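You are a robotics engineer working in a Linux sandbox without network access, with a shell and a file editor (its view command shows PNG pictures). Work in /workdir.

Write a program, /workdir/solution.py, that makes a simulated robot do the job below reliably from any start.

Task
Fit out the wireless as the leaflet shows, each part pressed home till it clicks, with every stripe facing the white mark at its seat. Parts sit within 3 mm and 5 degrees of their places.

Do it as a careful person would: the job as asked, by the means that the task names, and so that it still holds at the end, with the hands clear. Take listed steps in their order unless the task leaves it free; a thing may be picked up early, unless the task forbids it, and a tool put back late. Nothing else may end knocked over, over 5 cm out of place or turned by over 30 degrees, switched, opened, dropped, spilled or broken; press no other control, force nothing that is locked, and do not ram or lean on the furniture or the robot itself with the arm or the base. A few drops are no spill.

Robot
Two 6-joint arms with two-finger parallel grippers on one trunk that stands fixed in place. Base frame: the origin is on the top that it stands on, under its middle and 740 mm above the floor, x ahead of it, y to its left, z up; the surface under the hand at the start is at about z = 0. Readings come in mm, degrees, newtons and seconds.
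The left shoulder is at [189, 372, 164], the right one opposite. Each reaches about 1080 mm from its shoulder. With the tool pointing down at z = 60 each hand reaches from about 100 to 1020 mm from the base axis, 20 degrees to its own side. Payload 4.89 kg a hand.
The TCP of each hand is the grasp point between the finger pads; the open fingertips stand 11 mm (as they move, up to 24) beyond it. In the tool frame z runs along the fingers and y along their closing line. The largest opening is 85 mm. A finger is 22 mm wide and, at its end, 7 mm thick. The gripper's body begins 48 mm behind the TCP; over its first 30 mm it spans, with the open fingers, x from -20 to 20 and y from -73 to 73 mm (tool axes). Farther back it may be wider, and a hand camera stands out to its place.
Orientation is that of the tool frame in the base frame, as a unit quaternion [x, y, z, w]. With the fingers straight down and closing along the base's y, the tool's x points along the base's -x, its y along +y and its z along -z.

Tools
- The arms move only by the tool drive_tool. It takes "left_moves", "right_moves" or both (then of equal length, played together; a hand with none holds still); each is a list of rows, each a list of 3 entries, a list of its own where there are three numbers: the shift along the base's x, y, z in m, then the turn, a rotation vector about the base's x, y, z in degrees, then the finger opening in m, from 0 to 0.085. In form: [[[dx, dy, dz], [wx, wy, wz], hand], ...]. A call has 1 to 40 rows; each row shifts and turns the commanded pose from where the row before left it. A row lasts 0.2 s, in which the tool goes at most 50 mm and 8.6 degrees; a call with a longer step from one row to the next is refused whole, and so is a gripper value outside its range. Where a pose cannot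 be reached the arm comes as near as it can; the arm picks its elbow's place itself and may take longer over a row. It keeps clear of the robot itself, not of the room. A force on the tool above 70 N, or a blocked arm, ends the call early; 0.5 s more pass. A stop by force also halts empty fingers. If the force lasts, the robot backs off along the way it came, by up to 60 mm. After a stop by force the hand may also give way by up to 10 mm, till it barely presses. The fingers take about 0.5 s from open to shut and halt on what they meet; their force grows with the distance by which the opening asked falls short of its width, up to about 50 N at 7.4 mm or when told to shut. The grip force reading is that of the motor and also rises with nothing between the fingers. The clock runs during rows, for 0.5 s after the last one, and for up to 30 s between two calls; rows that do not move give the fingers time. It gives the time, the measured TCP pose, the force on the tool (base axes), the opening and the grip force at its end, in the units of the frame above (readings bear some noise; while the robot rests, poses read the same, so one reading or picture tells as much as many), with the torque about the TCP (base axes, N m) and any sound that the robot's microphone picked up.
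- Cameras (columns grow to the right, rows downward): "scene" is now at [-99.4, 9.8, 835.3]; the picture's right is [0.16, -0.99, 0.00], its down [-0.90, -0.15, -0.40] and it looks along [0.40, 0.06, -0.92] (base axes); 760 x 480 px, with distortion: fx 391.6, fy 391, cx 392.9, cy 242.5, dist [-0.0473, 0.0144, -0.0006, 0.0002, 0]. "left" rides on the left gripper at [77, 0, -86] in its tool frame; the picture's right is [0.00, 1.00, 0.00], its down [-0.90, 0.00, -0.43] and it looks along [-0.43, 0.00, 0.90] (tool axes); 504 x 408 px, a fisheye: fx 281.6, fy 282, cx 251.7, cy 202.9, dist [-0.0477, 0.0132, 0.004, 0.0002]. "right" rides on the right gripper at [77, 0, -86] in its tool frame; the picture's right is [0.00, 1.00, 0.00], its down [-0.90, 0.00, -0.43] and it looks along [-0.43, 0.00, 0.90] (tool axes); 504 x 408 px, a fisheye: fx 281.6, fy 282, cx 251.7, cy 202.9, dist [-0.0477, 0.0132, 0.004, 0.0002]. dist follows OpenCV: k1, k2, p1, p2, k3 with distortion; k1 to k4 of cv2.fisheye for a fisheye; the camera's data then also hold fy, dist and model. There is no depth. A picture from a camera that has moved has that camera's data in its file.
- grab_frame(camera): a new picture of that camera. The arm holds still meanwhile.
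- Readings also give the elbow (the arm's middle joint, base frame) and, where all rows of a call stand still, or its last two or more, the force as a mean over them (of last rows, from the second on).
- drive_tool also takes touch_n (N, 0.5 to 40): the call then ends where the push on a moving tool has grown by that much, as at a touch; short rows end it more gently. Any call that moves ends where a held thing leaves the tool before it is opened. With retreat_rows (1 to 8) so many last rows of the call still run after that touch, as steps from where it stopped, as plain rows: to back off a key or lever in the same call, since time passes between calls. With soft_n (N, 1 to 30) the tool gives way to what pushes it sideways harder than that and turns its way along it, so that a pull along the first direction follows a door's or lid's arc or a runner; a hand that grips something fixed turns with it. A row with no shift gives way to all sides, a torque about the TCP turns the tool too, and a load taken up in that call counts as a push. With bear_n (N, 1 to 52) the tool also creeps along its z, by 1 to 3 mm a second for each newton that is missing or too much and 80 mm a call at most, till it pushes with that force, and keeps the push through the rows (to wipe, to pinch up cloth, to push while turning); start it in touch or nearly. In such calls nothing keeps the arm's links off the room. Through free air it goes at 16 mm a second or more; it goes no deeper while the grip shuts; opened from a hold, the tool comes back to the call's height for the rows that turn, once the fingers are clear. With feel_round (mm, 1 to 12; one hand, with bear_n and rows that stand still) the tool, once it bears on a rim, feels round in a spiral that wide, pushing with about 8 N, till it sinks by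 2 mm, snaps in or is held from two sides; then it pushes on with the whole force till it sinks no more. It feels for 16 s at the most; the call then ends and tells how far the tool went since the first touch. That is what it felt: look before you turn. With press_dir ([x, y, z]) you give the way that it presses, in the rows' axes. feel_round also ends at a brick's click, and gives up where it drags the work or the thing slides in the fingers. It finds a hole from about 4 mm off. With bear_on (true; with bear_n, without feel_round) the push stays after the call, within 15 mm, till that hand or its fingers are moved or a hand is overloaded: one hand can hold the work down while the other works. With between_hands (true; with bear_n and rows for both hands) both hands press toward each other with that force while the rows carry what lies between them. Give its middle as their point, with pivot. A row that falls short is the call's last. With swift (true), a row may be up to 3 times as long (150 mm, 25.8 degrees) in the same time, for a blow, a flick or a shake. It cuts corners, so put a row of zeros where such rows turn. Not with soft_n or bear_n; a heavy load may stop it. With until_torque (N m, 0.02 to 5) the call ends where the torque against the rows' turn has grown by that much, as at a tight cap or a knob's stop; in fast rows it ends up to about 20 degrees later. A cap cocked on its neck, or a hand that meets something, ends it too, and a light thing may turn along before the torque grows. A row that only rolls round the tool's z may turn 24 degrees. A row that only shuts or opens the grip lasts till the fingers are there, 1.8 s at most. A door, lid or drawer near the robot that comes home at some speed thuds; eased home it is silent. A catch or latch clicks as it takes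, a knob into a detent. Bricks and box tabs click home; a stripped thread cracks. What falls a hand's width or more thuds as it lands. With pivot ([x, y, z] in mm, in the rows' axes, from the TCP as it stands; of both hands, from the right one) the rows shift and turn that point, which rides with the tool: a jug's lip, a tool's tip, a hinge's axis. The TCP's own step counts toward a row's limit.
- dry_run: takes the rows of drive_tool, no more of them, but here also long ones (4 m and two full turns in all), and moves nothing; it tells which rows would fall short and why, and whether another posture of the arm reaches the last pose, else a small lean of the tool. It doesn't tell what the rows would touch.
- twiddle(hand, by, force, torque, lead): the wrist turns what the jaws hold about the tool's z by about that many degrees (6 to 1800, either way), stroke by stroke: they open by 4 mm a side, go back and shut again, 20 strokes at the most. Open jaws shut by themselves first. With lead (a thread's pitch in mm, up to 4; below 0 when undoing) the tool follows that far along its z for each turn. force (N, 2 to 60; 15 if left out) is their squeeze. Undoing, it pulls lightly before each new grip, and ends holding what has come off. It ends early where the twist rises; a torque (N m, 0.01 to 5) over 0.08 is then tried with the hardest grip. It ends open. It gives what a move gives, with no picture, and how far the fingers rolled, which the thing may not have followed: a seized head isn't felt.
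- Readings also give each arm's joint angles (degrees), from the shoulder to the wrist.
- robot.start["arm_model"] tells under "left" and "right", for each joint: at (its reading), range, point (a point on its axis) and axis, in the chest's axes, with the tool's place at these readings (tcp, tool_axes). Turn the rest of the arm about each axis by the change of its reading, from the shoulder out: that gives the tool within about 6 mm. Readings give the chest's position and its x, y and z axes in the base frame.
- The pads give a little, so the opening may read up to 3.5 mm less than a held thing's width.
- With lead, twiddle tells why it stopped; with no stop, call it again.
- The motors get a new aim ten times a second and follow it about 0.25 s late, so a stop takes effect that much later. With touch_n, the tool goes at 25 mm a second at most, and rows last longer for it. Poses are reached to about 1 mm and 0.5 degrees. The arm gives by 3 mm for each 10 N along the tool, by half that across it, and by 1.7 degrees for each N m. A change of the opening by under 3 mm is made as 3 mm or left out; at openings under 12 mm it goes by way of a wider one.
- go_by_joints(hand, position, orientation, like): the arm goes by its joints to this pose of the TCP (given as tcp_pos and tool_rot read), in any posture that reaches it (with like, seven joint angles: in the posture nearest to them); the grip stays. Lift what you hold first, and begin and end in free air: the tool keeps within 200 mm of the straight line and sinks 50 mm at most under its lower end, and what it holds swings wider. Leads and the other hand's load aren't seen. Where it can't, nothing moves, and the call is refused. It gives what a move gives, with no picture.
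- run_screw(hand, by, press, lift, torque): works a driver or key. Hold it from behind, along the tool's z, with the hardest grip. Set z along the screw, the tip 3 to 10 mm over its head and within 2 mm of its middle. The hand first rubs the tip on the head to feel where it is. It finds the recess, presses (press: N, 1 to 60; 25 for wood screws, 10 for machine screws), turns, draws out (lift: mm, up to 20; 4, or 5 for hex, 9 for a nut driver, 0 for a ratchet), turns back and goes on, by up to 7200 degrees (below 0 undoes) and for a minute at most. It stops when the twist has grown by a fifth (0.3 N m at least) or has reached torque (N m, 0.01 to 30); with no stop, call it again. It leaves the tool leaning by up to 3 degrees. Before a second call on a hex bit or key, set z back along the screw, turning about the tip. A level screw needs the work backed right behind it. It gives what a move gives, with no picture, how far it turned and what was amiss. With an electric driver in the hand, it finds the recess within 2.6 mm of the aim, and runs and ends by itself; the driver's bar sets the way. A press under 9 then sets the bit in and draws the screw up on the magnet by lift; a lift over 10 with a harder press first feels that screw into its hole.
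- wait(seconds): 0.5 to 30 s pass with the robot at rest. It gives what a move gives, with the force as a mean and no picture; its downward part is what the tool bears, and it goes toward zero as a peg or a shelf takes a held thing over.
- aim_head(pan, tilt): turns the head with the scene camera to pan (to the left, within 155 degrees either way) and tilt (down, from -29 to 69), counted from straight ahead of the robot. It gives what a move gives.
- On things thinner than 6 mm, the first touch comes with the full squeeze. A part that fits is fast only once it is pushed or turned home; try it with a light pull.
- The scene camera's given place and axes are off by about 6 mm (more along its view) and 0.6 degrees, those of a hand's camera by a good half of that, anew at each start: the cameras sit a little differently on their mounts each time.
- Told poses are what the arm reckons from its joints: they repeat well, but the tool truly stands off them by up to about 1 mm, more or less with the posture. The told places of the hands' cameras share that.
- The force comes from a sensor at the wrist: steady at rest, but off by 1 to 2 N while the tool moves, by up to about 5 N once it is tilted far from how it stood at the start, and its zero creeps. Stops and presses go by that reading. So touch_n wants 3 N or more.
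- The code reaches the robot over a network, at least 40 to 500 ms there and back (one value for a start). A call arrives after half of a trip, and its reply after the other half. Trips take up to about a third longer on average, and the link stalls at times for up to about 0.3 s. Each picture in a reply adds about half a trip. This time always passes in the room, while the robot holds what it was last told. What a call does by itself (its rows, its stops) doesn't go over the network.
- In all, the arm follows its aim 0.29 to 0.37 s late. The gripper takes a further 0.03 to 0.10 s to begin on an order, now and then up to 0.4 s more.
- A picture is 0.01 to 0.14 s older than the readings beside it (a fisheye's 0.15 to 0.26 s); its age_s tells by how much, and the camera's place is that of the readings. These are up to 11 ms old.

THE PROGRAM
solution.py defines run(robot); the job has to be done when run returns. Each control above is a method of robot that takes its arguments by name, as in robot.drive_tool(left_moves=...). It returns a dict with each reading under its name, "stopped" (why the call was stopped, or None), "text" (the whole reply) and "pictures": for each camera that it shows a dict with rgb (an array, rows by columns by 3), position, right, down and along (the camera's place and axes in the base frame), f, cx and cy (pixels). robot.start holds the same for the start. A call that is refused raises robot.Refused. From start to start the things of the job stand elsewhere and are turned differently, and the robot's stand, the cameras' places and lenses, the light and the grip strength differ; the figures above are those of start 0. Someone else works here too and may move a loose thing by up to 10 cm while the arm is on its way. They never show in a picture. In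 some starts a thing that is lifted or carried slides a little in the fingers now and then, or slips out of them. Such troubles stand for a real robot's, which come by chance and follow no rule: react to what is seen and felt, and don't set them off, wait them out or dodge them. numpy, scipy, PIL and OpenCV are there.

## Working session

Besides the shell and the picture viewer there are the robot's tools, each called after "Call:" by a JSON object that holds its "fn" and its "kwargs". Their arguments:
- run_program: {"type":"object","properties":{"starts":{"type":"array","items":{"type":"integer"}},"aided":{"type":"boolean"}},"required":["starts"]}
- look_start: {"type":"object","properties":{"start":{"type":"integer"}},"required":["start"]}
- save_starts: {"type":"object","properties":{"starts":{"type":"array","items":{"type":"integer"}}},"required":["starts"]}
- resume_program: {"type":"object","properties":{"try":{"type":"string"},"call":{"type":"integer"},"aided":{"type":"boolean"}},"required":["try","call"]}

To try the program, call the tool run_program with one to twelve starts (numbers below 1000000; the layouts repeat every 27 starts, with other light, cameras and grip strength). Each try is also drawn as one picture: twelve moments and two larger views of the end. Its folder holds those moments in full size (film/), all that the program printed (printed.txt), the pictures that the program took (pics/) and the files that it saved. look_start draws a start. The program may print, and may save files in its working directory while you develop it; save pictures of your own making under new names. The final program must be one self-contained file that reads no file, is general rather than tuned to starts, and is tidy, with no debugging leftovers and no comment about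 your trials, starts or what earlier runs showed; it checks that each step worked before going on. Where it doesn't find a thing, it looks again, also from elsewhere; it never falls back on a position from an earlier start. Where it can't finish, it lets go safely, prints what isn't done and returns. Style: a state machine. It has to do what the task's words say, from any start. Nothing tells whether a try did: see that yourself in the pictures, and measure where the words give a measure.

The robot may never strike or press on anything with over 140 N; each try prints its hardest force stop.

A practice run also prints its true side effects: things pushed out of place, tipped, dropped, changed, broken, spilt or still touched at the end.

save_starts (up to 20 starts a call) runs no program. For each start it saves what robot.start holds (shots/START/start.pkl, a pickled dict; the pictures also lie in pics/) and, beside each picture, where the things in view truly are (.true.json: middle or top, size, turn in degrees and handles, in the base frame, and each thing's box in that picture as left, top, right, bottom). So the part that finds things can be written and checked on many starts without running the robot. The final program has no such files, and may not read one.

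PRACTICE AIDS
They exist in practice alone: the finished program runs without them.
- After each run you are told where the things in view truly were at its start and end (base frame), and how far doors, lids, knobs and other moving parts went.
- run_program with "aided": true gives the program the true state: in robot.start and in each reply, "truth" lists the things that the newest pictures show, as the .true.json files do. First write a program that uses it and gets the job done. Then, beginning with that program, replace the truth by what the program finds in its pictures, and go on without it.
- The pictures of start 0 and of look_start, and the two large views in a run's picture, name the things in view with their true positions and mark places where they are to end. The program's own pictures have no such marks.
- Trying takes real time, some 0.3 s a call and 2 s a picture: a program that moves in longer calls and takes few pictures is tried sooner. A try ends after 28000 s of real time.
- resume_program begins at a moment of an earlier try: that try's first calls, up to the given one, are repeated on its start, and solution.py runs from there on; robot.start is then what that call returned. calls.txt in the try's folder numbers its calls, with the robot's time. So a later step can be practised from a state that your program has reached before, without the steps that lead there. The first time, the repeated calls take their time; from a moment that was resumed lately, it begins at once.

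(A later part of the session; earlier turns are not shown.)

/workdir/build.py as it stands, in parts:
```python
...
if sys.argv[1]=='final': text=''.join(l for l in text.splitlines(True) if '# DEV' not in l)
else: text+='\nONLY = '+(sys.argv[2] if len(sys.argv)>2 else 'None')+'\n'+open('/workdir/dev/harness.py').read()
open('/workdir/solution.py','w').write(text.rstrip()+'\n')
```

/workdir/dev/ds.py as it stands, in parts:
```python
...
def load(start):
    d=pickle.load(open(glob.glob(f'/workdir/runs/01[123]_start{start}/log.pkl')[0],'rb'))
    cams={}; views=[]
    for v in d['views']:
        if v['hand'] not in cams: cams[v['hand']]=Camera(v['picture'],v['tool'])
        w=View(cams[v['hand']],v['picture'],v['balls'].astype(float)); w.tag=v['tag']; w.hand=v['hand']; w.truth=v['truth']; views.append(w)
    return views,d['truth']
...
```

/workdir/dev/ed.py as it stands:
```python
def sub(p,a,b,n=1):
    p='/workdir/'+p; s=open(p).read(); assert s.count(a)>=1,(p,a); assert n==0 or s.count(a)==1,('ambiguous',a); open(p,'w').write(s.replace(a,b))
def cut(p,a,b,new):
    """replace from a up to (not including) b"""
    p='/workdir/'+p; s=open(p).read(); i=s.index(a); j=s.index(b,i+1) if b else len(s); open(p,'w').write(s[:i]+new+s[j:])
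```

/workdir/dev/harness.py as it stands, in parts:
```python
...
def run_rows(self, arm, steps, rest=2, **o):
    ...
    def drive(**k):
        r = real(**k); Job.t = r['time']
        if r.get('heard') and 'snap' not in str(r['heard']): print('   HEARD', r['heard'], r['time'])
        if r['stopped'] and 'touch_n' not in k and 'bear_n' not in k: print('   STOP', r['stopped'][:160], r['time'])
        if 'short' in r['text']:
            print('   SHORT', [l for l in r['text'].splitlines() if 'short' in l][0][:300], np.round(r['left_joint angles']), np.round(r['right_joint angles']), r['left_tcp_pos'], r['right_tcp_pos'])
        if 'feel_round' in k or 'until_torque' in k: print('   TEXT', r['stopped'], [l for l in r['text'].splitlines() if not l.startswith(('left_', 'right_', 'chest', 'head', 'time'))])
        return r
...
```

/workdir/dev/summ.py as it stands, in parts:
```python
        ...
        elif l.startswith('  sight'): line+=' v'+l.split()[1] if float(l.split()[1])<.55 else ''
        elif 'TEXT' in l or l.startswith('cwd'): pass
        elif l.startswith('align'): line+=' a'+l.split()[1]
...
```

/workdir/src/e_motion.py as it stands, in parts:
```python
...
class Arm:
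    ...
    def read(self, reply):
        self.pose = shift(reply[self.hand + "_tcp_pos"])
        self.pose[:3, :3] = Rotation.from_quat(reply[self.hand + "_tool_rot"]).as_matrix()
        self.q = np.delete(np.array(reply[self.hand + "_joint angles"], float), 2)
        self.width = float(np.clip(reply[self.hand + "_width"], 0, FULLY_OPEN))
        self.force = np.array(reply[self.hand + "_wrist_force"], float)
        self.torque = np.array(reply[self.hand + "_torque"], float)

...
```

```bash
cd /workdir; python3 dev/summ.py 021
```

```text
== 021_start27
red va #17 s h1.9 |#28 STOP stopped in row 18 (right hand): the torque grew by the amount asked; the commanded pose is now the measured one 182| k15.0 |#28 STOP stopped in row 20 (right hand): the torque grew by the amount asked; the commanded pose is now the measured one 189| k-15.9 K-0.4 F27.8 i-0.3 T-1
gold v #29 s h1.8 |#39 STOP stopped in row 19 (right hand): the torque grew by the amount asked; the commanded pose is now the measured one 297| k15.0 |#39 STOP stopped in row 24 (right hand): the torque grew by the amount asked; the commanded pose is now the measured one 306| k-17.1 K-1.0 F20.8 i-0.1 T+0
grey v #40 s h12.0 h1.7 |#51 STOP stopped in row 20 (right hand): the torque grew by the amount asked; the commanded pose is now the measured one 408| k15.8 |#51 STOP stopped in row 21 (right hand): the torque grew by the amount asked; the commanded pose is now the measured one 416| k-16.1 K-0.1 F30.3 i-0.3 T+0
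blue v #52 s h1.7 |#62 STOP stopped in row 23 (left hand): the torque grew by the amount asked; the commanded pose is now the measured one 518.| k16.8 |#62 STOP stopped in row 16 (left hand): the torque grew by the amount asked; the commanded pose is now the measured one 524.| k-14.2 K1.3 F25.6 i0.8 T+1
clear  #63 s h11.8 h2.5 |#73 STOP stopped in row 16 (right hand): the torque grew by the amount asked; the commanded pose is now the measured one 613| k14.4 |#73 STOP stopped in row 22 (right hand): the torque grew by the amount asked; the commanded pose is now the measured one 620| k-16.5 K-1.1 F22.7 i-0.4 T-1
green  #74 s h2.2 |#84 STOP stopped in row 18 (left hand): the torque grew by the amount asked; the commanded pose is now the measured one 723.| k14.7 K-1.0 F28.5 i-0.8 T-1
orange #85 s h2.0 |#95 STOP stopped in row 14 (left hand): the torque grew by the amount asked; the commanded pose is now the measured one 824.| k13.8 |#95 STOP stopped in row 19 (left hand): the torque grew by the amount asked; the commanded pose is now the measured one 833.| k-15.6 K-0.9 F27. i-1.2 T-1
can    #96 h2.7 F30.7 i0.0 T-31
can    #107 h2.1 F19.3 i0.0 T-151
dial   #118 h9.5 h1.1 a-0.6 F34.9 i2.7 T+3
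knob   #124 h1.3 F23.6 i0.0 T-130
knob   #129 h1.1 F18.2 i0.0 T+144
       #134
== 021_start28
red va #18 s h1.4 |#28 STOP stopped in row 21 (left hand): the torque grew by the amount asked; the commanded pose is now the measured one 207.| k16.1 |#28 STOP stopped in row 16 (left hand): the torque grew by the amount asked; the commanded pose is now the measured one 214.| k-14.4 K0.9 F36.6 i-0.6 T+0
gold v #29 LAY_DOWN s h5.0 h5.0 |#41 STOP stopped in row 23 (right hand): the torque grew by the amount asked; the commanded pose is now the measured one 343| k16.6 |#41 STOP stopped in row 19 (right hand): the torque grew by the amount asked; the commanded pose is now the measured one 351| k-15.5 K0.6 F25.6 i-0.6 T+0
grey v #42 s h1.7 |#52 STOP stopped in row 23 (right hand): the torque grew by the amount asked; the commanded pose is now the measured one 452| k16.8 |#52 STOP stopped in row 19 (right hand): the torque grew by the amount asked; the commanded pose is now the measured one 459| k-15.5 K0.6 F26.1 i-0.1 T+0
blue v #53 s h2.0 |#63 STOP stopped in row 22 (left hand): the torque grew by the amount asked; the commanded pose is now the measured one 552.| k16.4 |#63 STOP stopped in row 22 (left hand): the torque grew by the amount asked; the commanded pose is now the measured one 560.| k-16.0 K0.2 F22.6 i-0.3 T+0
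clear  #64 s h1.9 |#74 STOP stopped in row 16 (left hand): the torque grew by the amount asked; the commanded pose is now the measured one 658.| k14.5 |#74 STOP stopped in row 23 (left hand): the torque grew by the amount asked; the commanded pose is now the measured one 666.| k-16.7 K-1.1 F18.5 i-2.8 T-1
green  #75 s h1.4 |#85 STOP stopped in row 15 (right hand): the torque grew by the amount asked; the commanded pose is now the measured one 763| k13.6 K-2.1 F26.9 i-0.7 T+1
orange #87 s h2.0 |#97 STOP stopped in row 21 (right hand): the torque grew by the amount asked; the commanded pose is now the measured one 864| k16.1 |#97 STOP stopped in row 20 (right hand): the torque grew by the amount asked; the commanded pose is now the measured one 872| k-15.8 K0.2 F23.9 i-0.0 T+0
can    #98 h15.2 h15.2 felt 0.9 [-0.8 1.4] F30.2 i0.0 T-70
can    #110 h1.9 F24.1 i0.0 T+30
dial   #122 h9.0 h8.6 felt 1.1 [-0.7 1.3] a-1.5 a0.3 F20.7 i0.9 T+1
knob   #129 h4.7 h-2.1 F31.2 i0.0 T+100
knob   #134 h8.9 h7.7 h0.4 F30.6 i0.0 T-96
       #139
== 021_start32
red va #16 s h13.2 h3.2 |#26 STOP stopped in row 19 (right hand): the torque grew by the amount asked; the commanded pose is now the measured one 195| k15.3 |#26 STOP stopped in row 22 (right hand): the torque grew by the amount asked; the commanded pose is now the measured one 203| k-16.8 K-0.7 F23.8 i-0.4 T-1
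gold v #27 LAY_DOWN s h4.5 h4.5 |#39 STOP stopped in row 15 (left hand): the torque grew by the amount asked; the commanded pose is now the measured one 325.| k14.3 |#39 STOP stopped in row 15 (left hand): the torque grew by the amount asked; the commanded pose is now the measured one 331.| k-14.0 K0.1 F40.8 i0.7 T+1
grey v #40 |#41 swung? 0.37 71| |#41 the grey valve is felt in the hand, but not seen| |#42 swung? 0.73 73| |#42 pass_to_top: the grey valve has swung in the hand| |#44 pass_to_top: the hands can't meet| LAY_DOWN s h1.6 |#54 STOP stopped in row 19 (left hand): the torque grew by the amount asked; the commanded pose is now the measured one 469.| k-15.7 K-0.0 F27.8 i-0.1 T+0
blue v #55 s h0.3 |#65 STOP stopped in row 14 (right hand): the torque grew by the amount asked; the commanded pose is now the measured one 557| k13.8 |#65 STOP stopped in row 25 (right hand): the torque grew by the amount asked; the commanded pose is now the measured one 565| k-17.8 K-2.0 F21.4 i-0.1 T+0
clear  #67 |#68 swung? 0.44 64| |#68 the clear valve is felt in the hand, but not seen| |#69 swung? 0.62 67| |#69 pass_to_top: the clear valve has swung in the hand| |#71 pass_to_top: the hands can't meet| LAY_DOWN v0.54 s h2.9 |#81 STOP stopped in row 16 (left hand): the torque grew by the amount asked; the commanded pose is now the measured one 696.| k14.4 |#81 STOP stopped in row 10 (left hand): the torque grew by the amount asked; the commanded pose is now the measured one 701.| k-12.1 K1.1 F23.5 i2.6 T+1
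green  #82 |#84 STOP stopped in row 4 (left hand): the held thing left the tool; the commanded pose is now the measured one 732.3| |#84 pass_to_top: a part slipped out of the left hand| SEARCH s h14.9 h14.9 felt 2.7 [-0.7 1.2] |#95 STOP stopped in row 28 (right hand): the torque grew by the amount asked; the commanded pose is now the measured one 821| k19.5 |#95 STOP stopped in row 12 (right hand): the torque grew by the amount asked; the commanded pose is now the measured one 826| k-12.7 K3.4 F24.3 i-0.6 T-1
orange #96 s h3.5 |#106 STOP stopped in row 22 (left hand): the torque grew by the amount asked; the commanded pose is now the measured one 909.| k16.7 |#106 STOP stopped in row 13 (left hand): the torque grew by the amount asked; the commanded pose is now the measured one 915.| k-13.5 K1.6 F26.3 i1.6 T+1
can    #107 h-0.7 i0.0 T-10
can    #119 h1.6 F16.3 i0.0 T-110
dial   #131 h9.6 h10.0 felt 0.8 [-0.8 1. ] a-0.6 F26.6 i0.3 T+0
knob   #137 |#138 grasp: the fingers missed the knob| h1.4 F35.9 i0.0 T+120
knob   #144 h9.0 h1.0 F29.4 i0.0 T+38
       #149
== 021_start33
red va #16 |#16 SHORT right hand out of reach, approached as far as the arm can: row 34 (row 34: the arm would meet the robot's body; sh| |#17 SHORT right hand out of reach, approached as far as the arm can: row 1 (row 1: the arm would meet the robot's body; shor| |#17 grasp: the right arm fell short| |#18 swung? 0.71 21| LAY_DOWN s h1.0 |#29 STOP stopped in row 17 (left hand): the torque grew by the amount asked; the commanded pose is now the measured one 208.| k15.1 |#29 STOP stopped in row 18 (left hand): the torque grew by the amount asked; the commanded pose is now the measured one 215.| k-15.3 K-0.1 F32.8 i-0.9 T+0
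gold v #30 s h5.6 h5.7 |#40 STOP stopped in row 22 (right hand): the torque grew by the amount asked; the commanded pose is now the measured one 315| k16.6 |#40 STOP stopped in row 19 (right hand): the torque grew by the amount asked; the commanded pose is now the measured one 323| k-15.6 K0.5 F36.1 i-0.3 T+0
grey v #41 s h1.0 |#51 STOP stopped in row 21 (left hand): the torque grew by the amount asked; the commanded pose is now the measured one 421.| k16.3 |#51 STOP stopped in row 20 (left hand): the torque grew by the amount asked; the commanded pose is now the measured one 430.| k-16.0 K0.2 F22.4 i-0.9 T+0
blue v #52 s h1.5 |#62 STOP stopped in row 23 (left hand): the torque grew by the amount asked; the commanded pose is now the measured one 534.| k16.6 K0.9 F25.3 i0.9 T+1
clear  #63 s h1.0 |#73 STOP stopped in row 24 (left hand): the torque grew by the amount asked; the commanded pose is now the measured one 638.| k17.0 |#73 STOP stopped in row 18 (left hand): the torque grew by the amount asked; the commanded pose is now the measured one 645.| k-14.9 K1.1 F26.7 i0.6 T+0
green  #74 s h1.8 |#84 STOP stopped in row 20 (left hand): the torque grew by the amount asked; the commanded pose is now the measured one 743.| k15.5 |#84 STOP stopped in row 21 (left hand): the torque grew by the amount asked; the commanded pose is now the measured one 750.| k-16.1 K-0.3 F34.8 i-1.3 T-1
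orange #85 |#87 swung? 0.52 6| s h17.3 h17.3 felt 4.7 [-1.7 -1. ] |#95 STOP stopped in row 22 (left hand): the torque grew by the amount asked; the commanded pose is now the measured one 858.| k16.7 |#95 STOP stopped in row 19 (left hand): the torque grew by the amount asked; the commanded pose is now the measured one 865.| k-15.4 K0.7 F29.1 i0.6 T+0
can    #96 |#99 swung? 0.47 0| h0.7 F16.6 i0.0 T+20
can    #107 |#110 swung? 0.38 3| |#110 pass_to_top: the can is not seen in the hand| |#112 swung? 0.43 3| |#112 pass_to_top: the can is not seen in the hand| |#114 swung? 0.4 3| |#114 pass_to_top: the can is not seen in the hand| LAY_DOWN h1.0 F20.1 i0.0 T-130
dial   #127 h9.0 h1.2 a-0.5 F32.2 i3.8 T+4
knob   #133 h0.2 F36.5 i0.0 T-75
knob   #138 h7.6 h-0.2 F24.1 i0.0 T-140
       #143
== 021_start34
dial   #17 LAY_DOWN
can    #19 LAY_DOWN
clear  #22 |#23 grasp: the fingers missed the clear valve| |#31 grasp: the clear valve is seen at another place each time| LAY_DOWN
red va #36 s h2.1 |#46 STOP stopped in row 22 (left hand): the torque grew by the amount asked; the commanded pose is now the measured one 429.| k16.3 |#46 STOP stopped in row 15 (left hand): the torque grew by the amount asked; the commanded pose is now the measured one 436.| k-13.9 K1.2 F20.4 i1.4 T+1
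gold v #47 s h1.7 |#57 STOP stopped in row 20 (left hand): the torque grew by the amount asked; the commanded pose is now the measured one 538.| k15.9 |#57 STOP stopped in row 20 (left hand): the torque grew by the amount asked; the commanded pose is now the measured one 547.| k-15.7 K0.1 F38. i0.3 T+0
grey v #58 s h1.8 |#68 STOP stopped in row 22 (left hand): the torque grew by the amount asked; the commanded pose is now the measured one 653.| k16.3 |#68 STOP stopped in row 19 (left hand): the torque grew by the amount asked; the commanded pose is now the measured one 661.| k-15.3 K0.5 F23.1 i-0.6 T+0
blue v #69 s h10.3 h1.6 |#79 STOP stopped in row 18 (right hand): the torque grew by the amount asked; the commanded pose is now the measured one 759| k14.9 |#79 STOP stopped in row 23 (right hand): the torque grew by the amount asked; the commanded pose is now the measured one 767| k-16.9 K-1.0 F27.4 i-0.2 T+0
clear  #80 s h2.1 |#90 STOP stopped in row 18 (left hand): the torque grew by the amount asked; the commanded pose is now the measured one 876.| k15.0 |#90 STOP stopped in row 16 (left hand): the torque grew by the amount asked; the commanded pose is now the measured one 883.| k-13.9 K0.6 F21.9 i1.5 T+2
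green  #92 s h1.9 |#102 STOP stopped in row 21 (left hand): the torque grew by the amount asked; the commanded pose is now the measured one 992.| k16.1 |#102 STOP stopped in row 16 (left hand): the torque grew by the amount asked; the commanded pose is now the measured one 999.| k-14.2 K1.0 F19.4 i0.4 T+1
orange #103 s h1.6 |#113 STOP stopped in row 18 (right hand): the torque grew by the amount asked; the commanded pose is now the measured one 110| k-14.8 K0.9 F26.9 i1.2 T+1
can    #114 h2.0 F21.5 i0.0 T+170
can    #125 h-0.1 i0.0 T+160
dial   #136 h9.5 h1.0 a0.0 F28.9 i0.3 T+0
knob   #142 h1.7 F36.6 i0.0 T-14
knob   #147 h0.6 F16. i0.0 T-75
       #152
== 021_start35
red va #17 s h1.6 |#27 STOP stopped in row 22 (left hand): the torque grew by the amount asked; the commanded pose is now the measured one 166.| k16.5 K0.8 F35.9 i-0.2 T+1
gold v #28 s h1.5 |#38 STOP stopped in row 22 (left hand): the torque grew by the amount asked; the commanded pose is now the measured one 256.| k16.5 |#38 STOP stopped in row 19 (left hand): the torque grew by the amount asked; the commanded pose is now the measured one 263.| k-15.6 K0.4 F31.9 i0.0 T+0
grey v #39 s h2.5 |#49 STOP stopped in row 21 (right hand): the torque grew by the amount asked; the commanded pose is now the measured one 359| k16.6 |#49 STOP stopped in row 18 (right hand): the torque grew by the amount asked; the commanded pose is now the measured one 366| k-15.6 K0.5 F20.9 i0.4 T+0
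blue v #50 s h1.0 |#60 STOP stopped in row 18 (left hand): the torque grew by the amount asked; the commanded pose is now the measured one 452.| k15.2 |#60 STOP stopped in row 17 (left hand): the torque grew by the amount asked; the commanded pose is now the measured one 459.| k-14.9 K0.1 F23. i-1.8 T-1
clear  #61 |#62 swung? 0.6 41| |#63 pass_to_top: the hands can't meet| LAY_DOWN |#64 swung? 0.48 7| |#65 swung? 0.49 6| s h1.1 |#73 STOP stopped in row 27 (left hand): the torque grew by the amount asked; the commanded pose is now the measured one 568.| k18.5 |#73 STOP stopped in row 13 (left hand): the torque grew by the amount asked; the commanded pose is now the measured one 575.| k-13.6 K2.5 F21.7 i-1.2 T+0
green  #74 s h4.5 |#84 STOP stopped in row 11 (right hand): the torque grew by the amount asked; the commanded pose is now the measured one 675| k12.5 |#84 STOP stopped in row 16 (right hand): the torque grew by the amount asked; the commanded pose is now the measured one 681| k-14.8 K-1.2 TAMP F25.5 i-1.2 T+0
orange #85 s h0.8 |#95 STOP stopped in row 28 (left hand): the torque grew by the amount asked; the commanded pose is now the measured one 794.| k18.9 |#95 STOP stopped in row 14 (left hand): the torque grew by the amount asked; the commanded pose is now the measured one 800.| k-13.8 K2.6 F33.4 i0.0 T+0
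can    #96 h1.4 F20.8 i0.0 T-60
can    #107 h1.5 F27.4 i0.0 T-170
dial   #118 h1.8 a-0.3 F31.7 i5.6 T+5
knob   #124 h0.9 F32.7 i0.0 T-171
knob   #129 h1.3 F25.1 i0.0 T+174
       #134
```

```bash
cd /workdir && python3 - <<'EOF'
exec(open('/workdir/dev/ed.py').read())
sub('dev/harness.py',"if r['stopped'] and 'touch_n' not in k and 'bear_n' not in k:","if r['stopped'] and not {'touch_n', 'bear_n', 'until_torque'} & set(k):")
sub('dev/summ.py',"elif 'TEXT' in l or","elif 'TEXT' in l or 'torque grew' in l or")
EOF
cat dev/rl.py; cat dev/show.py; python3 - <<'EOF'
import pickle,glob,numpy as np
for d in sorted(glob.glob('/workdir/runs/021_*')):
    L=pickle.load(open(d+'/log.pkl','rb')); print(d)
    for i,e in enumerate(L):
        if e['step']=='dial' and e['truth'] and i>30:
            t=[t for t in e['truth'] if 'dial' in t['name']]; c=[t for t in e['truth'] if 'case' in t['name']]
            h=e['hold']; P=e['tools'][h[0]]@h[2] if h else None
            print(i,e['state'],e['hand'],t and (t[0]['centre'],t[0]['yaw'],t[0].get('tilt')),c and c[0]['yaw'],'est case',round(np.degrees(np.arctan2(e['case'][1,0],e['case'][0,0])),1),'est dial',None if P is None else round(np.degrees(np.arctan2(P[1,0],P[0,0])),1), 'tool',round(np.degrees(np.arctan2(e['tools'][e['hand']][1,1],e['tools'][e['hand']][0,1])),1), 'lean',round(np.degrees(np.arccos(-e['tools'][e['hand']][2,2]))))
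EOF
```

```text
"""run-log tools: exec(open('dev/rl.py').read())"""
exec(open('/workdir/dev/ds.py').read())
np.set_printoptions(suppress=True,linewidth=200,precision=2)
KN={k.name:k for k in (RED,GOLD,GREY,BLUE,CLEAR,GREEN,ORANGE,CAN,DIAL,KNOB)}
def rlog(name):
    d=glob.glob(f'/workdir/runs/{name}*')[0] if not name.startswith('/') else name
    L=pickle.load(open(d+'/log.pkl','rb')); pics=sorted(p for p in glob.glob(d+'/pics/*.png') if not p.split('/')[-1].startswith('000'))
    return L,pics
def rview(L,pics,i):
    e=L[i]; p=dict(e['picture'],rgb=np.array(Image.open(pics[i]).convert('RGB')))
    cam=Camera(p,e['tools'][e['hand']]); cam.correction=[x for x in L if x['hand']==e['hand']][-1]['correction']
    return View(cam,p,e['balls'].astype(float))
def tname(k): return {'can':'screening can','dial':'tuning dial','knob':'fluted knob'}.get(k.name,k.name)
def truth_of(e,kind,near):
    ts=[t for t in e['truth'] or [] if t['name']==tname(kind)]
    return min(ts,key=lambda t:np.linalg.norm(np.array(t['centre'])-near)) if ts else None
def draw(view,kind,pose,z=2,col=(0,255,0),im=None,half=110):
    im=cv2.resize(view.rgb,None,fx=z,fy=z,interpolation=cv2.INTER_CUBIC) if im is None else im
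    pts,_=kind.edges(transform(inverse(pose),view.eye))
    for p in view.project(transform(pose,pts)): cv2.circle(im,tuple(int(v) for v in np.round((p+.5)*z-.5)),1 if z>2 else 0,col,-1)
    return im
def crop(im,view,point,half,z):
    c=(view.project(np.array(point,float))*z).astype(int); h=half*z
    im=np.pad(im,((h,h),(h,h),(0,0))); c=np.clip(c,0,np.array(im.shape[1::-1])-2*h); return im[c[1]:c[1]+2*h,c[0]:c[0]+2*h]
"""show.py RUN i j k ... : the looks with the believed hold / part drawn"""
_a=__import__('sys').argv[1:]
exec(open('/workdir/dev/rl.py').read())
L,pics=rlog(_a[0]); ims=[]; half=int(__import__('os').environ.get('HALF',0))
for i in map(int,_a[1:]):
    e=L[i]; v=rview(L,pics,i); k=KN.get(e['step']); W=None
    if e['hold']: W=e['tools'][e['hold'][0]]@e['hold'][2]
    elif e['part'] is not None: W=e['part']
    im=cv2.resize(v.rgb,None,fx=2,fy=2,interpolation=cv2.INTER_CUBIC)
    if W is not None:
        try: im=draw(v,k,W,2,im=im)
        except Exception as x: print(x)
        t=truth_of(e,k,k.middle(W))
        print(i,e['state'],e['hand'],'believed',np.round(k.middle(W)),np.round(W[:3,2],2),'true',t and (t['centre'],t['yaw'],t['tilt']))
    if half and W is not None: im=crop(im,v,k.middle(W),half,2)
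    else: im=cv2.resize(im,None,fx=.5,fy=.5,interpolation=cv2.INTER_AREA)
    ims.append(label(im[::-1,::-1],f"{i} {e['state']} {e['hand']}"))
save(tile(ims,min(3,len(ims))))
/workdir/runs/021_start27
118 approach left ([118.0, -276.0, 11.0], 154.0, 0) -90.0 est case -90.1 est dial None tool 22.0 lean 0
119 grasp left ([118.0, -277.0, 80.0], 155.0, 1) -90.0 est case -90.1 est dial 154.8 tool 24.7 lean 0
120 come_over_seat left ([298.0, 134.0, 206.0], -90.0, 0) -90.0 est case -90.1 est dial -90.5 tool 139.2 lean 0
121 lower left ([294.0, 136.0, 89.0], -90.0, 1) -90.0 est case -90.2 est dial -90.0 tool 139.7 lean 0
122 align left ([296.0, 135.0, 67.0], -89.0, 0) -90.0 est case -90.2 est dial -90.0 tool 139.7 lean 0
123 inspect left ([296.0, 135.0, 65.0], -87.0, 0) -90.0 est case -90.2 est dial None tool 125.5 lean 3
/workdir/runs/021_start28
122 approach left ([532.0, -309.0, 11.0], -52.0, 0) -28.0 est case -28.0 est dial None tool 179.5 lean 0
123 grasp left ([533.0, -310.0, 80.0], -52.0, 0) -28.0 est case -28.0 est dial -52.8 tool 177.2 lean 0
124 come_over_seat left ([279.0, -102.0, 205.0], -28.0, 0) -28.0 est case -28.0 est dial -28.6 tool -158.7 lean 0
125 lower left ([279.0, -104.0, 89.0], -27.0, 0) -28.0 est case -28.1 est dial -27.8 tool -157.8 lean 0
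126 align left ([278.0, -102.0, 67.0], -25.0, 1) -28.0 est case -28.1 est dial -28.2 tool -158.3 lean 1
127 align left ([278.0, -102.0, 67.0], -27.0, 1) -28.0 est case -28.1 est dial -28.2 tool -159.9 lean 1
128 inspect left ([278.0, -103.0, 65.0], -27.0, 0) -28.0 est case -28.1 est dial None tool 174.2 lean 2
/workdir/runs/021_start32
131 approach right ([363.0, -307.0, 11.0], -105.0, 0) 16.0 est case 15.7 est dial None tool 35.5 lean 0
132 grasp right ([363.0, -306.0, 81.0], -104.0, 0) 16.0 est case 15.7 est dial -104.5 tool 35.5 lean 0
133 come_over_seat right ([264.0, 10.0, 205.0], 15.0, 0) 16.0 est case 15.7 est dial 15.2 tool 154.6 lean 0
134 lower right ([265.0, 10.0, 89.0], 15.0, 0) 16.0 est case 15.6 est dial 15.8 tool 155.1 lean 0
135 align right ([264.0, 12.0, 67.0], 16.0, 0) 16.0 est case 15.6 est dial 15.8 tool 155.1 lean 0
136 inspect right ([263.0, 12.0, 65.0], 16.0, 0) 16.0 est case 15.6 est dial None tool 174.1 lean 1
/workdir/runs/021_start33
127 approach right ([409.0, -519.0, 11.0], 33.0, 0) -91.0 est case -91.2 est dial None tool 5.5 lean 0
128 grasp right ([410.0, -518.0, 80.0], 33.0, 0) -91.0 est case -91.2 est dial 31.0 tool 1.0 lean 0
129 come_over_seat right ([306.0, -185.0, 206.0], -91.0, 0) -91.0 est case -91.2 est dial -91.3 tool -122.6 lean 0
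130 lower right ([304.0, -185.0, 89.0], -91.0, 1) -91.0 est case -91.2 est dial -91.3 tool -122.6 lean 0
131 align right ([304.0, -185.0, 67.0], -90.0, 1) -91.0 est case -91.2 est dial -91.3 tool -122.6 lean 0
132 inspect right ([304.0, -185.0, 65.0], -87.0, 0) -91.0 est case -91.2 est dial None tool 149.6 lean 7
/workdir/runs/021_start34
136 approach left ([444.0, 320.0, 11.0], -150.0, 0) 91.0 est case 91.1 est dial None tool 30.1 lean 0
137 grasp left ([444.0, 321.0, 81.0], -150.0, 1) 91.0 est case 91.1 est dial -149.9 tool 30.1 lean 1
138 come_over_seat left ([314.0, -177.0, 206.0], 91.0, 0) 91.0 est case 91.1 est dial 91.6 tool -88.4 lean 0
139 lower left ([314.0, -177.0, 89.0], 91.0, 0) 91.0 est case 91.1 est dial 91.0 tool -89.0 lean 0
140 align left ([313.0, -177.0, 67.0], 91.0, 1) 91.0 est case 91.1 est dial 91.0 tool -89.0 lean 0
141 inspect left ([313.0, -177.0, 65.0], 91.0, 0) 91.0 est case 91.1 est dial None tool -89.9 lean 1
/workdir/runs/021_start35
118 approach left ([110.0, -243.0, 11.0], 129.0, 0) -90.0 est case -90.1 est dial None tool 49.0 lean 0
119 grasp left ([110.0, -244.0, 80.0], 129.0, 0) -90.0 est case -90.1 est dial 128.1 tool 48.1 lean 0
120 come_over_seat left ([297.0, 34.0, 206.0], -90.0, 0) -90.0 est case -90.1 est dial -90.1 tool -171.0 lean 0
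121 lower left ([296.0, 35.0, 89.0], -90.0, 0) -90.0 est case -90.1 est dial -90.1 tool -171.0 lean 0
122 align left ([296.0, 35.0, 67.0], -90.0, 0) -90.0 est case -90.1 est dial -90.2 tool -171.1 lean 0
123 inspect left ([296.0, 35.0, 65.0], -85.0, 0) -90.0 est case -90.1 est dial None tool 125.9 lean 3
```

```bash
cd /workdir && for s in 35 33 27 34 32; do echo == $s; awk '/next_step dial/{f=1} /next_step knob/{f=0} f' runs/021_start$s/trace.txt | tail -16 | cut -c1-150; done; sed -n 1,3p runs/021_start35/calls.txt; grep -n "" runs/021_start35/calls.txt | sed -n 520,535p | cut -c1-200
```

```text
== 35
[1000s cpu40 #118] next_step dial
[1000s cpu40 #118] approach 
[1008s cpu41 #119] grasp 
[1016s cpu41 #120] come_over_seat 
[1022s cpu41 #121] lower 
touch at 1.8 [0.9 0.6 1.6] 
[1032s cpu41 #122] align 
align -0.3
[1033s cpu41 #123] press 
  push -0.9 [-0.7  2.6  8.5] 
  push -1.0 [-3.1  4.6 19.3] 
  push -1.4 [-1.8  4.  27.1] 
  push -4.1 [-3.5  4.7 31.7] snap
[1043s cpu41 #123] inspect 
inspect dial 1.0 [ 0.2 -0.7  4.5] 5.6
   TRUTH [ 0.  -0.   0.5] yaw 5.0 tilt 0
== 33
[1124s cpu60 #127] approach 
[1129s cpu60 #128] grasp 
[1138s cpu60 #129] come_over_seat 
[1149s cpu61 #130] lower 
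touch at 9.0 [ 0.2  0.  -0.6] 
touch at 1.2 [-0.8 -0.4  1.3] 
[1160s cpu61 #131] align 
align -0.5
[1162s cpu61 #132] press 
  push -1.2 [-2.2 -0.6  8.2] 
  push -1.3 [-4.8 -1.3 17.6] 
  push -1.5 [-5.3 -1.5 28.4] 
  push -4.2 [-5.  -1.5 32.2] snap
[1172s cpu61 #132] inspect 
inspect dial 0.93 [ 0.2 -0.7  4.4] 3.8
   TRUTH [-0.3 -0.   0.5] yaw 4.0 tilt 0
== 27
[1024s cpu43 #118] approach 
[1032s cpu43 #119] grasp 
[1042s cpu44 #120] come_over_seat 
[1047s cpu44 #121] lower 
touch at 9.5 [ 0.3  0.1 -0.2] 
touch at 1.1 [0.3 0.2 2.7] 
[1059s cpu44 #122] align 
align -0.6
[1060s cpu44 #123] press 
  push -0.9 [-2.2  0.9  9.2] 
  push -1.0 [-4.9  2.7 20.5] 
  push -1.5 [-3.4  1.8 27.5] 
  push -2.9 [-6.   3.1 34.9] snap
[1071s cpu44 #123] inspect 
inspect dial 1.0 [ 0.3 -0.5  4. ] 2.7
   TRUTH [ 0.  -0.   0.5] yaw 3.0 tilt 0
== 34
[1296s cpu56 #136] approach 
[1301s cpu56 #137] grasp 
[1311s cpu56 #138] come_over_seat 
[1319s cpu57 #139] lower 
touch at 9.5 [-0.9 -0.6 -0.6] 
touch at 1.0 [-1.  -0.6  1.8] 
[1332s cpu57 #140] align 
align 0.0
[1333s cpu57 #141] press 
  push -0.8 [-2.   0.2  5. ] 
  push -0.9 [-3.5  2.6 13.7] 
  push -1.1 [-5.1  2.7 22.1] 
  push -2.2 [-5.8  3.8 28.9] snap
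[1344s cpu57 #141] inspect 
inspect dial 0.98 [-0.2 -0.8  4.5] 0.3
   TRUTH [ 0.3 -0.   0.5] yaw 0.0 tilt 0
== 32
[1108s cpu57 #133] come_over_seat 
[1113s cpu57 #134] lower 
touch at 9.6 [-1.7  0.9 -0.6] 
touch at 10.0 [-0.9  0.8  0.5] 
[1122s cpu58 #135] feel_round 
   TEXT stopped in row 3 (right hand): it sank and bears again, or is held from two sides; the commanded pose is now the measured one ["right joints a
felt 0.8 [-0.8  1. ] 
[1125s cpu58 #135] align 
align -0.6
[1126s cpu58 #136] press 
  push -0.9 [-1.9 -1.   7.4] 
  push -1.1 [-3.6 -3.9 17.8] 
  push -2.1 [-5.5 -6.6 26.6] snap
[1135s cpu58 #136] inspect 
inspect dial 0.97 [-0.2 -0.7  5.2] 0.3
   TRUTH [-0.9  0.7  0.5] yaw 0.0 tilt 0
1 1.3 s drive_tool
2 2.8 s drive_tool
3 2.9 s grab_frame
520:520 1014.6 s drive_tool
521:521 1016.3 s drive_tool
522:522 1016.4 s grab_frame
523:523 1021.5 s drive_tool
524:524 1021.6 s grab_frame
525:525 1027.5 s drive_tool
526:526 1028.4 s drive_tool
527:527 1028.5 s grab_frame
528:528 1029.8 s drive_tool
529:529 1031.7 s drive_tool
530:530 1033.0 s drive_tool
531:531 1033.1 s grab_frame
532:532 1034.6 s drive_tool
533:533 1035.8 s drive_tool
534:534 1037.1 s drive_tool
535:535 1038.4 s drive_tool
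```

```bash
cd /workdir && python3 dev/show.py 021_start34 22 23 24 25 26 27 28 29 30; awk '/next_step clear/{c++} c==1' runs/021_start34/trace.txt | head -50
```

```text
22 approach right believed [ 537. -576.   18.] [0.07 0.99 0.08] true ([536.0, -577.0, 19.0], -161.0, 85)
23 approach right believed [ 537. -576.   19.] [0.13 0.99 0.09] true ([537.0, -586.0, 19.0], -160.0, 85)
24 approach right believed [ 538. -585.   19.] [0.11 0.99 0.1 ] true ([537.0, -593.0, 19.0], -160.0, 85)
25 approach right believed [ 537. -592.   19.] [0.1  0.99 0.09] true ([536.0, -600.0, 19.0], -160.0, 85)
26 approach right believed [ 536. -599.   19.] [0.09 0.99 0.09] true ([536.0, -606.0, 19.0], -158.0, 85)
27 approach right believed [ 536. -606.   18.] [0.04 1.   0.09] true ([534.0, -614.0, 19.0], -158.0, 85)
28 approach right believed [ 535. -614.   17.] [0.05 1.   0.08] true ([534.0, -614.0, 19.0], -158.0, 85)
29 approach right believed [ 535. -614.   18.] [0.07 0.99 0.08] true ([534.0, -614.0, 19.0], -158.0, 85)
30 approach right believed [ 535. -614.   18.] [0.05 1.   0.08] true ([534.0, -614.0, 19.0], -158.0, 85)
[183s cpu16 #22] next_step clear valve
[183s cpu16 #22] approach 
[188s cpu17 #23] grasp 
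grasp: the fingers missed the clear valve
[196s cpu17 #23] recover 
[200s cpu17 #23] approach 
[204s cpu17 #24] grasp 
grasp: the fingers missed the clear valve
[214s cpu18 #24] recover 
[219s cpu18 #24] approach 
[222s cpu18 #25] grasp 
grasp: the fingers missed the clear valve
[230s cpu18 #25] recover 
[235s cpu18 #25] approach 
[239s cpu19 #26] grasp 
grasp: the fingers missed the clear valve
[249s cpu19 #26] recover 
[253s cpu19 #26] approach 
[257s cpu19 #27] grasp 
grasp: the fingers missed the clear valve
[265s cpu19 #27] recover 
[270s cpu19 #27] approach 
[273s cpu20 #28] grasp 
[273s cpu20 #28] approach 
[278s cpu21 #29] grasp 
[278s cpu21 #29] approach 
[282s cpu21 #30] grasp 
[282s cpu21 #30] approach 
[287s cpu22 #31] grasp 
grasp: the clear valve is seen at another place each time
[287s cpu22 #31] recover 
[289s cpu22 #31] approach 
[293s cpu22 #32] grasp 
[293s cpu23 #32] approach 
[297s cpu23 #33] grasp 
[297s cpu23 #33] approach 
[301s cpu23 #34] grasp 
[301s cpu24 #34] approach 
[306s cpu24 #35] grasp 
[317s cpu24 #36] lay_down 
[343s cpu32 #36] next_step red valve
[343s cpu32 #36] approach 
[351s cpu32 #37] grasp 
[361s cpu32 #38] pass_to_top 
[385s cpu33 #40] measure 
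  sight 0.99
  sight 0.94
  sight 0.97
  sight 0.94
stripes [[137.24, 0.04], [39.73, 1.01], [41.48, 0.02]] expected 96.0 seen 96.7 1.17
```

View /workdir/v/a.png

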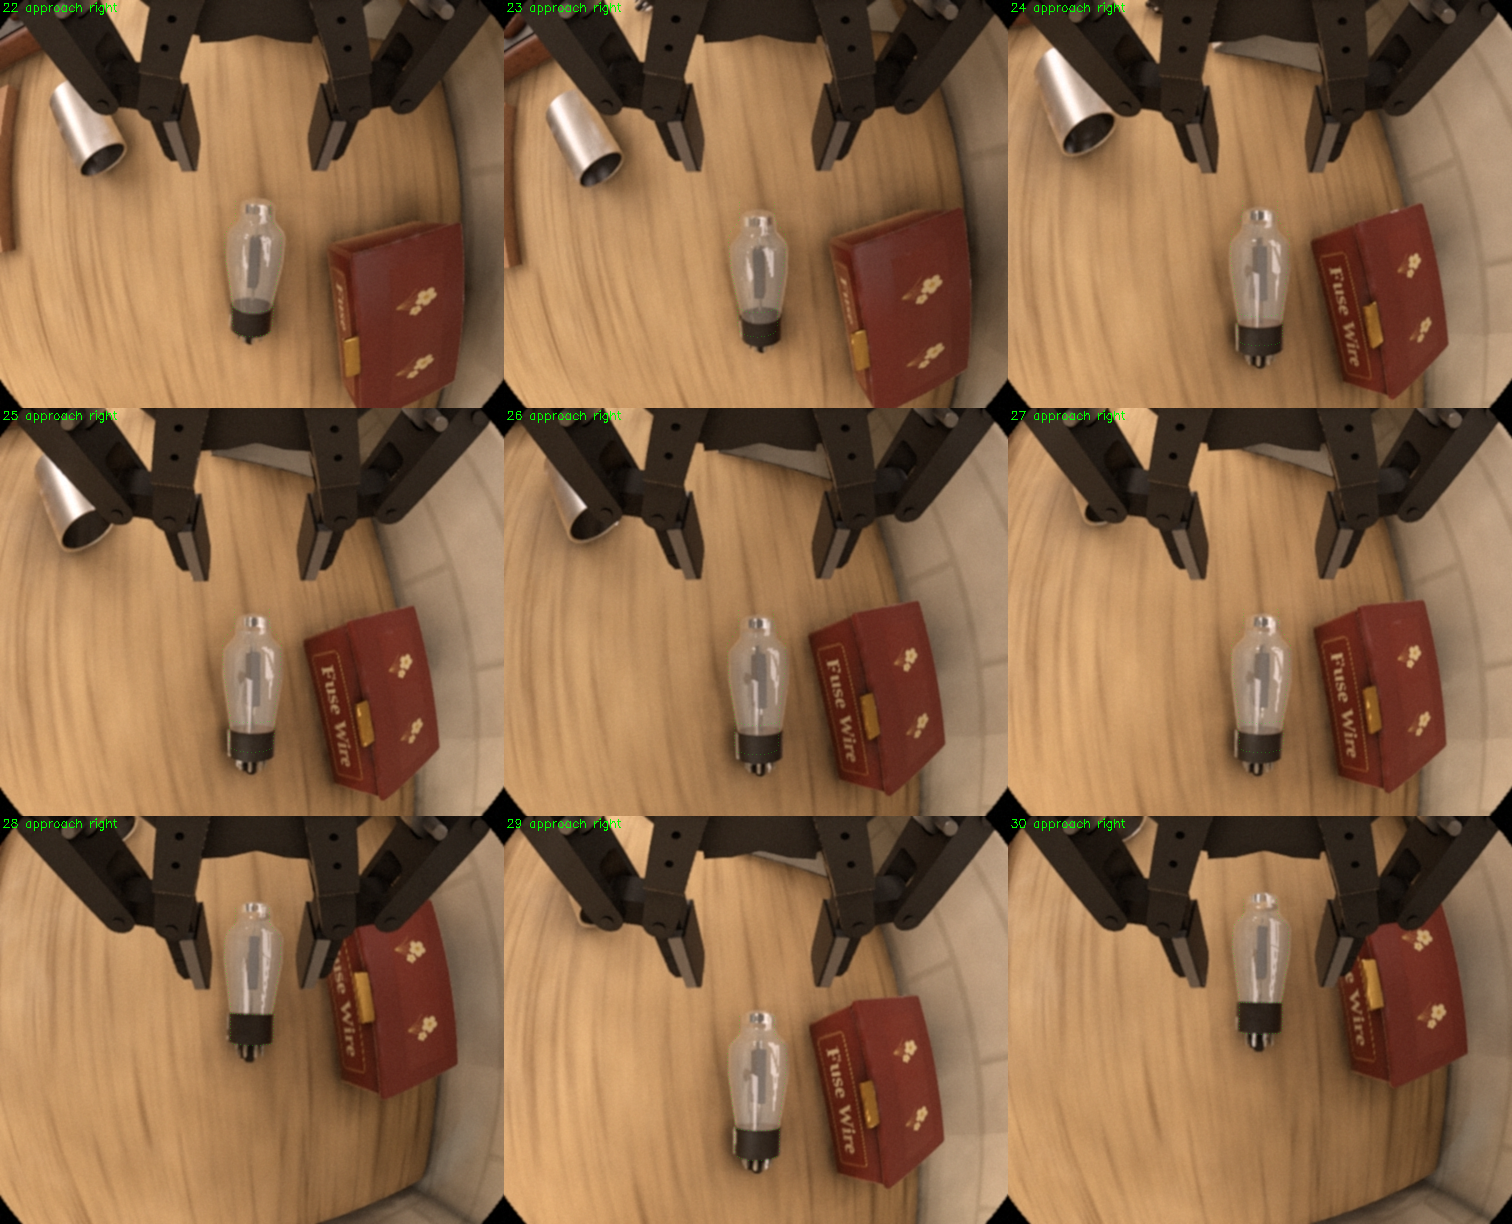

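```bash
cd /workdir && HALF=110 python3 dev/show.py 021_start33 97 98 99 108 109 110; python3 dev/show.py 021_start32 137 138 139 | cut -c1-200 >/tmp/k.txt; cp v/a.png v/b.png; HALF=110 python3 dev/show.py 021_start33 97 98 99 108 109 110 >/dev/null; cat /tmp/k.txt
```

```text
97 approach right believed [143. 169.  21.] [-0.25 -0.97 -0.03] true ([141.0, 167.0, 22.0], 76.0, 90)
98 grasp right believed [143. 168.  91.] [-0.25 -0.97  0.03] true ([142.0, 167.0, 92.0], 149.0, 90)
99 pass_to_top right believed [407. 120. 147.] [0.46 0.54 0.7 ] true ([408.0, 121.0, 147.0], 180.0, 47)
108 approach left believed [ 346. -403.   21.] [-0.57 -0.82  0.02] true ([346.0, -401.0, 23.0], -34.0, 90)
109 grasp left believed [ 347. -400.   90.] [-0.55 -0.83 -0.03] true ([345.0, -403.0, 92.0], 85.0, 90)
110 pass_to_top left believed [290.  83. 146.] [-0.54 -0.46  0.71] true ([289.0, 81.0, 148.0], -22.0, 48)
137 approach right believed [ 94. 255.   9.] [0. 0. 1.] true ([93.0, 255.0, 9.0], -173.0, 0)
138 approach right believed [ 93. 254.   9.] [-0. -0.  1.] true ([153.0, 207.0, 9.0], -177.0, 0)
139 approach right believed [153. 206.   9.] [-0. -0.  1.] true ([153.0, 207.0, 9.0], -177.0, 0)
```

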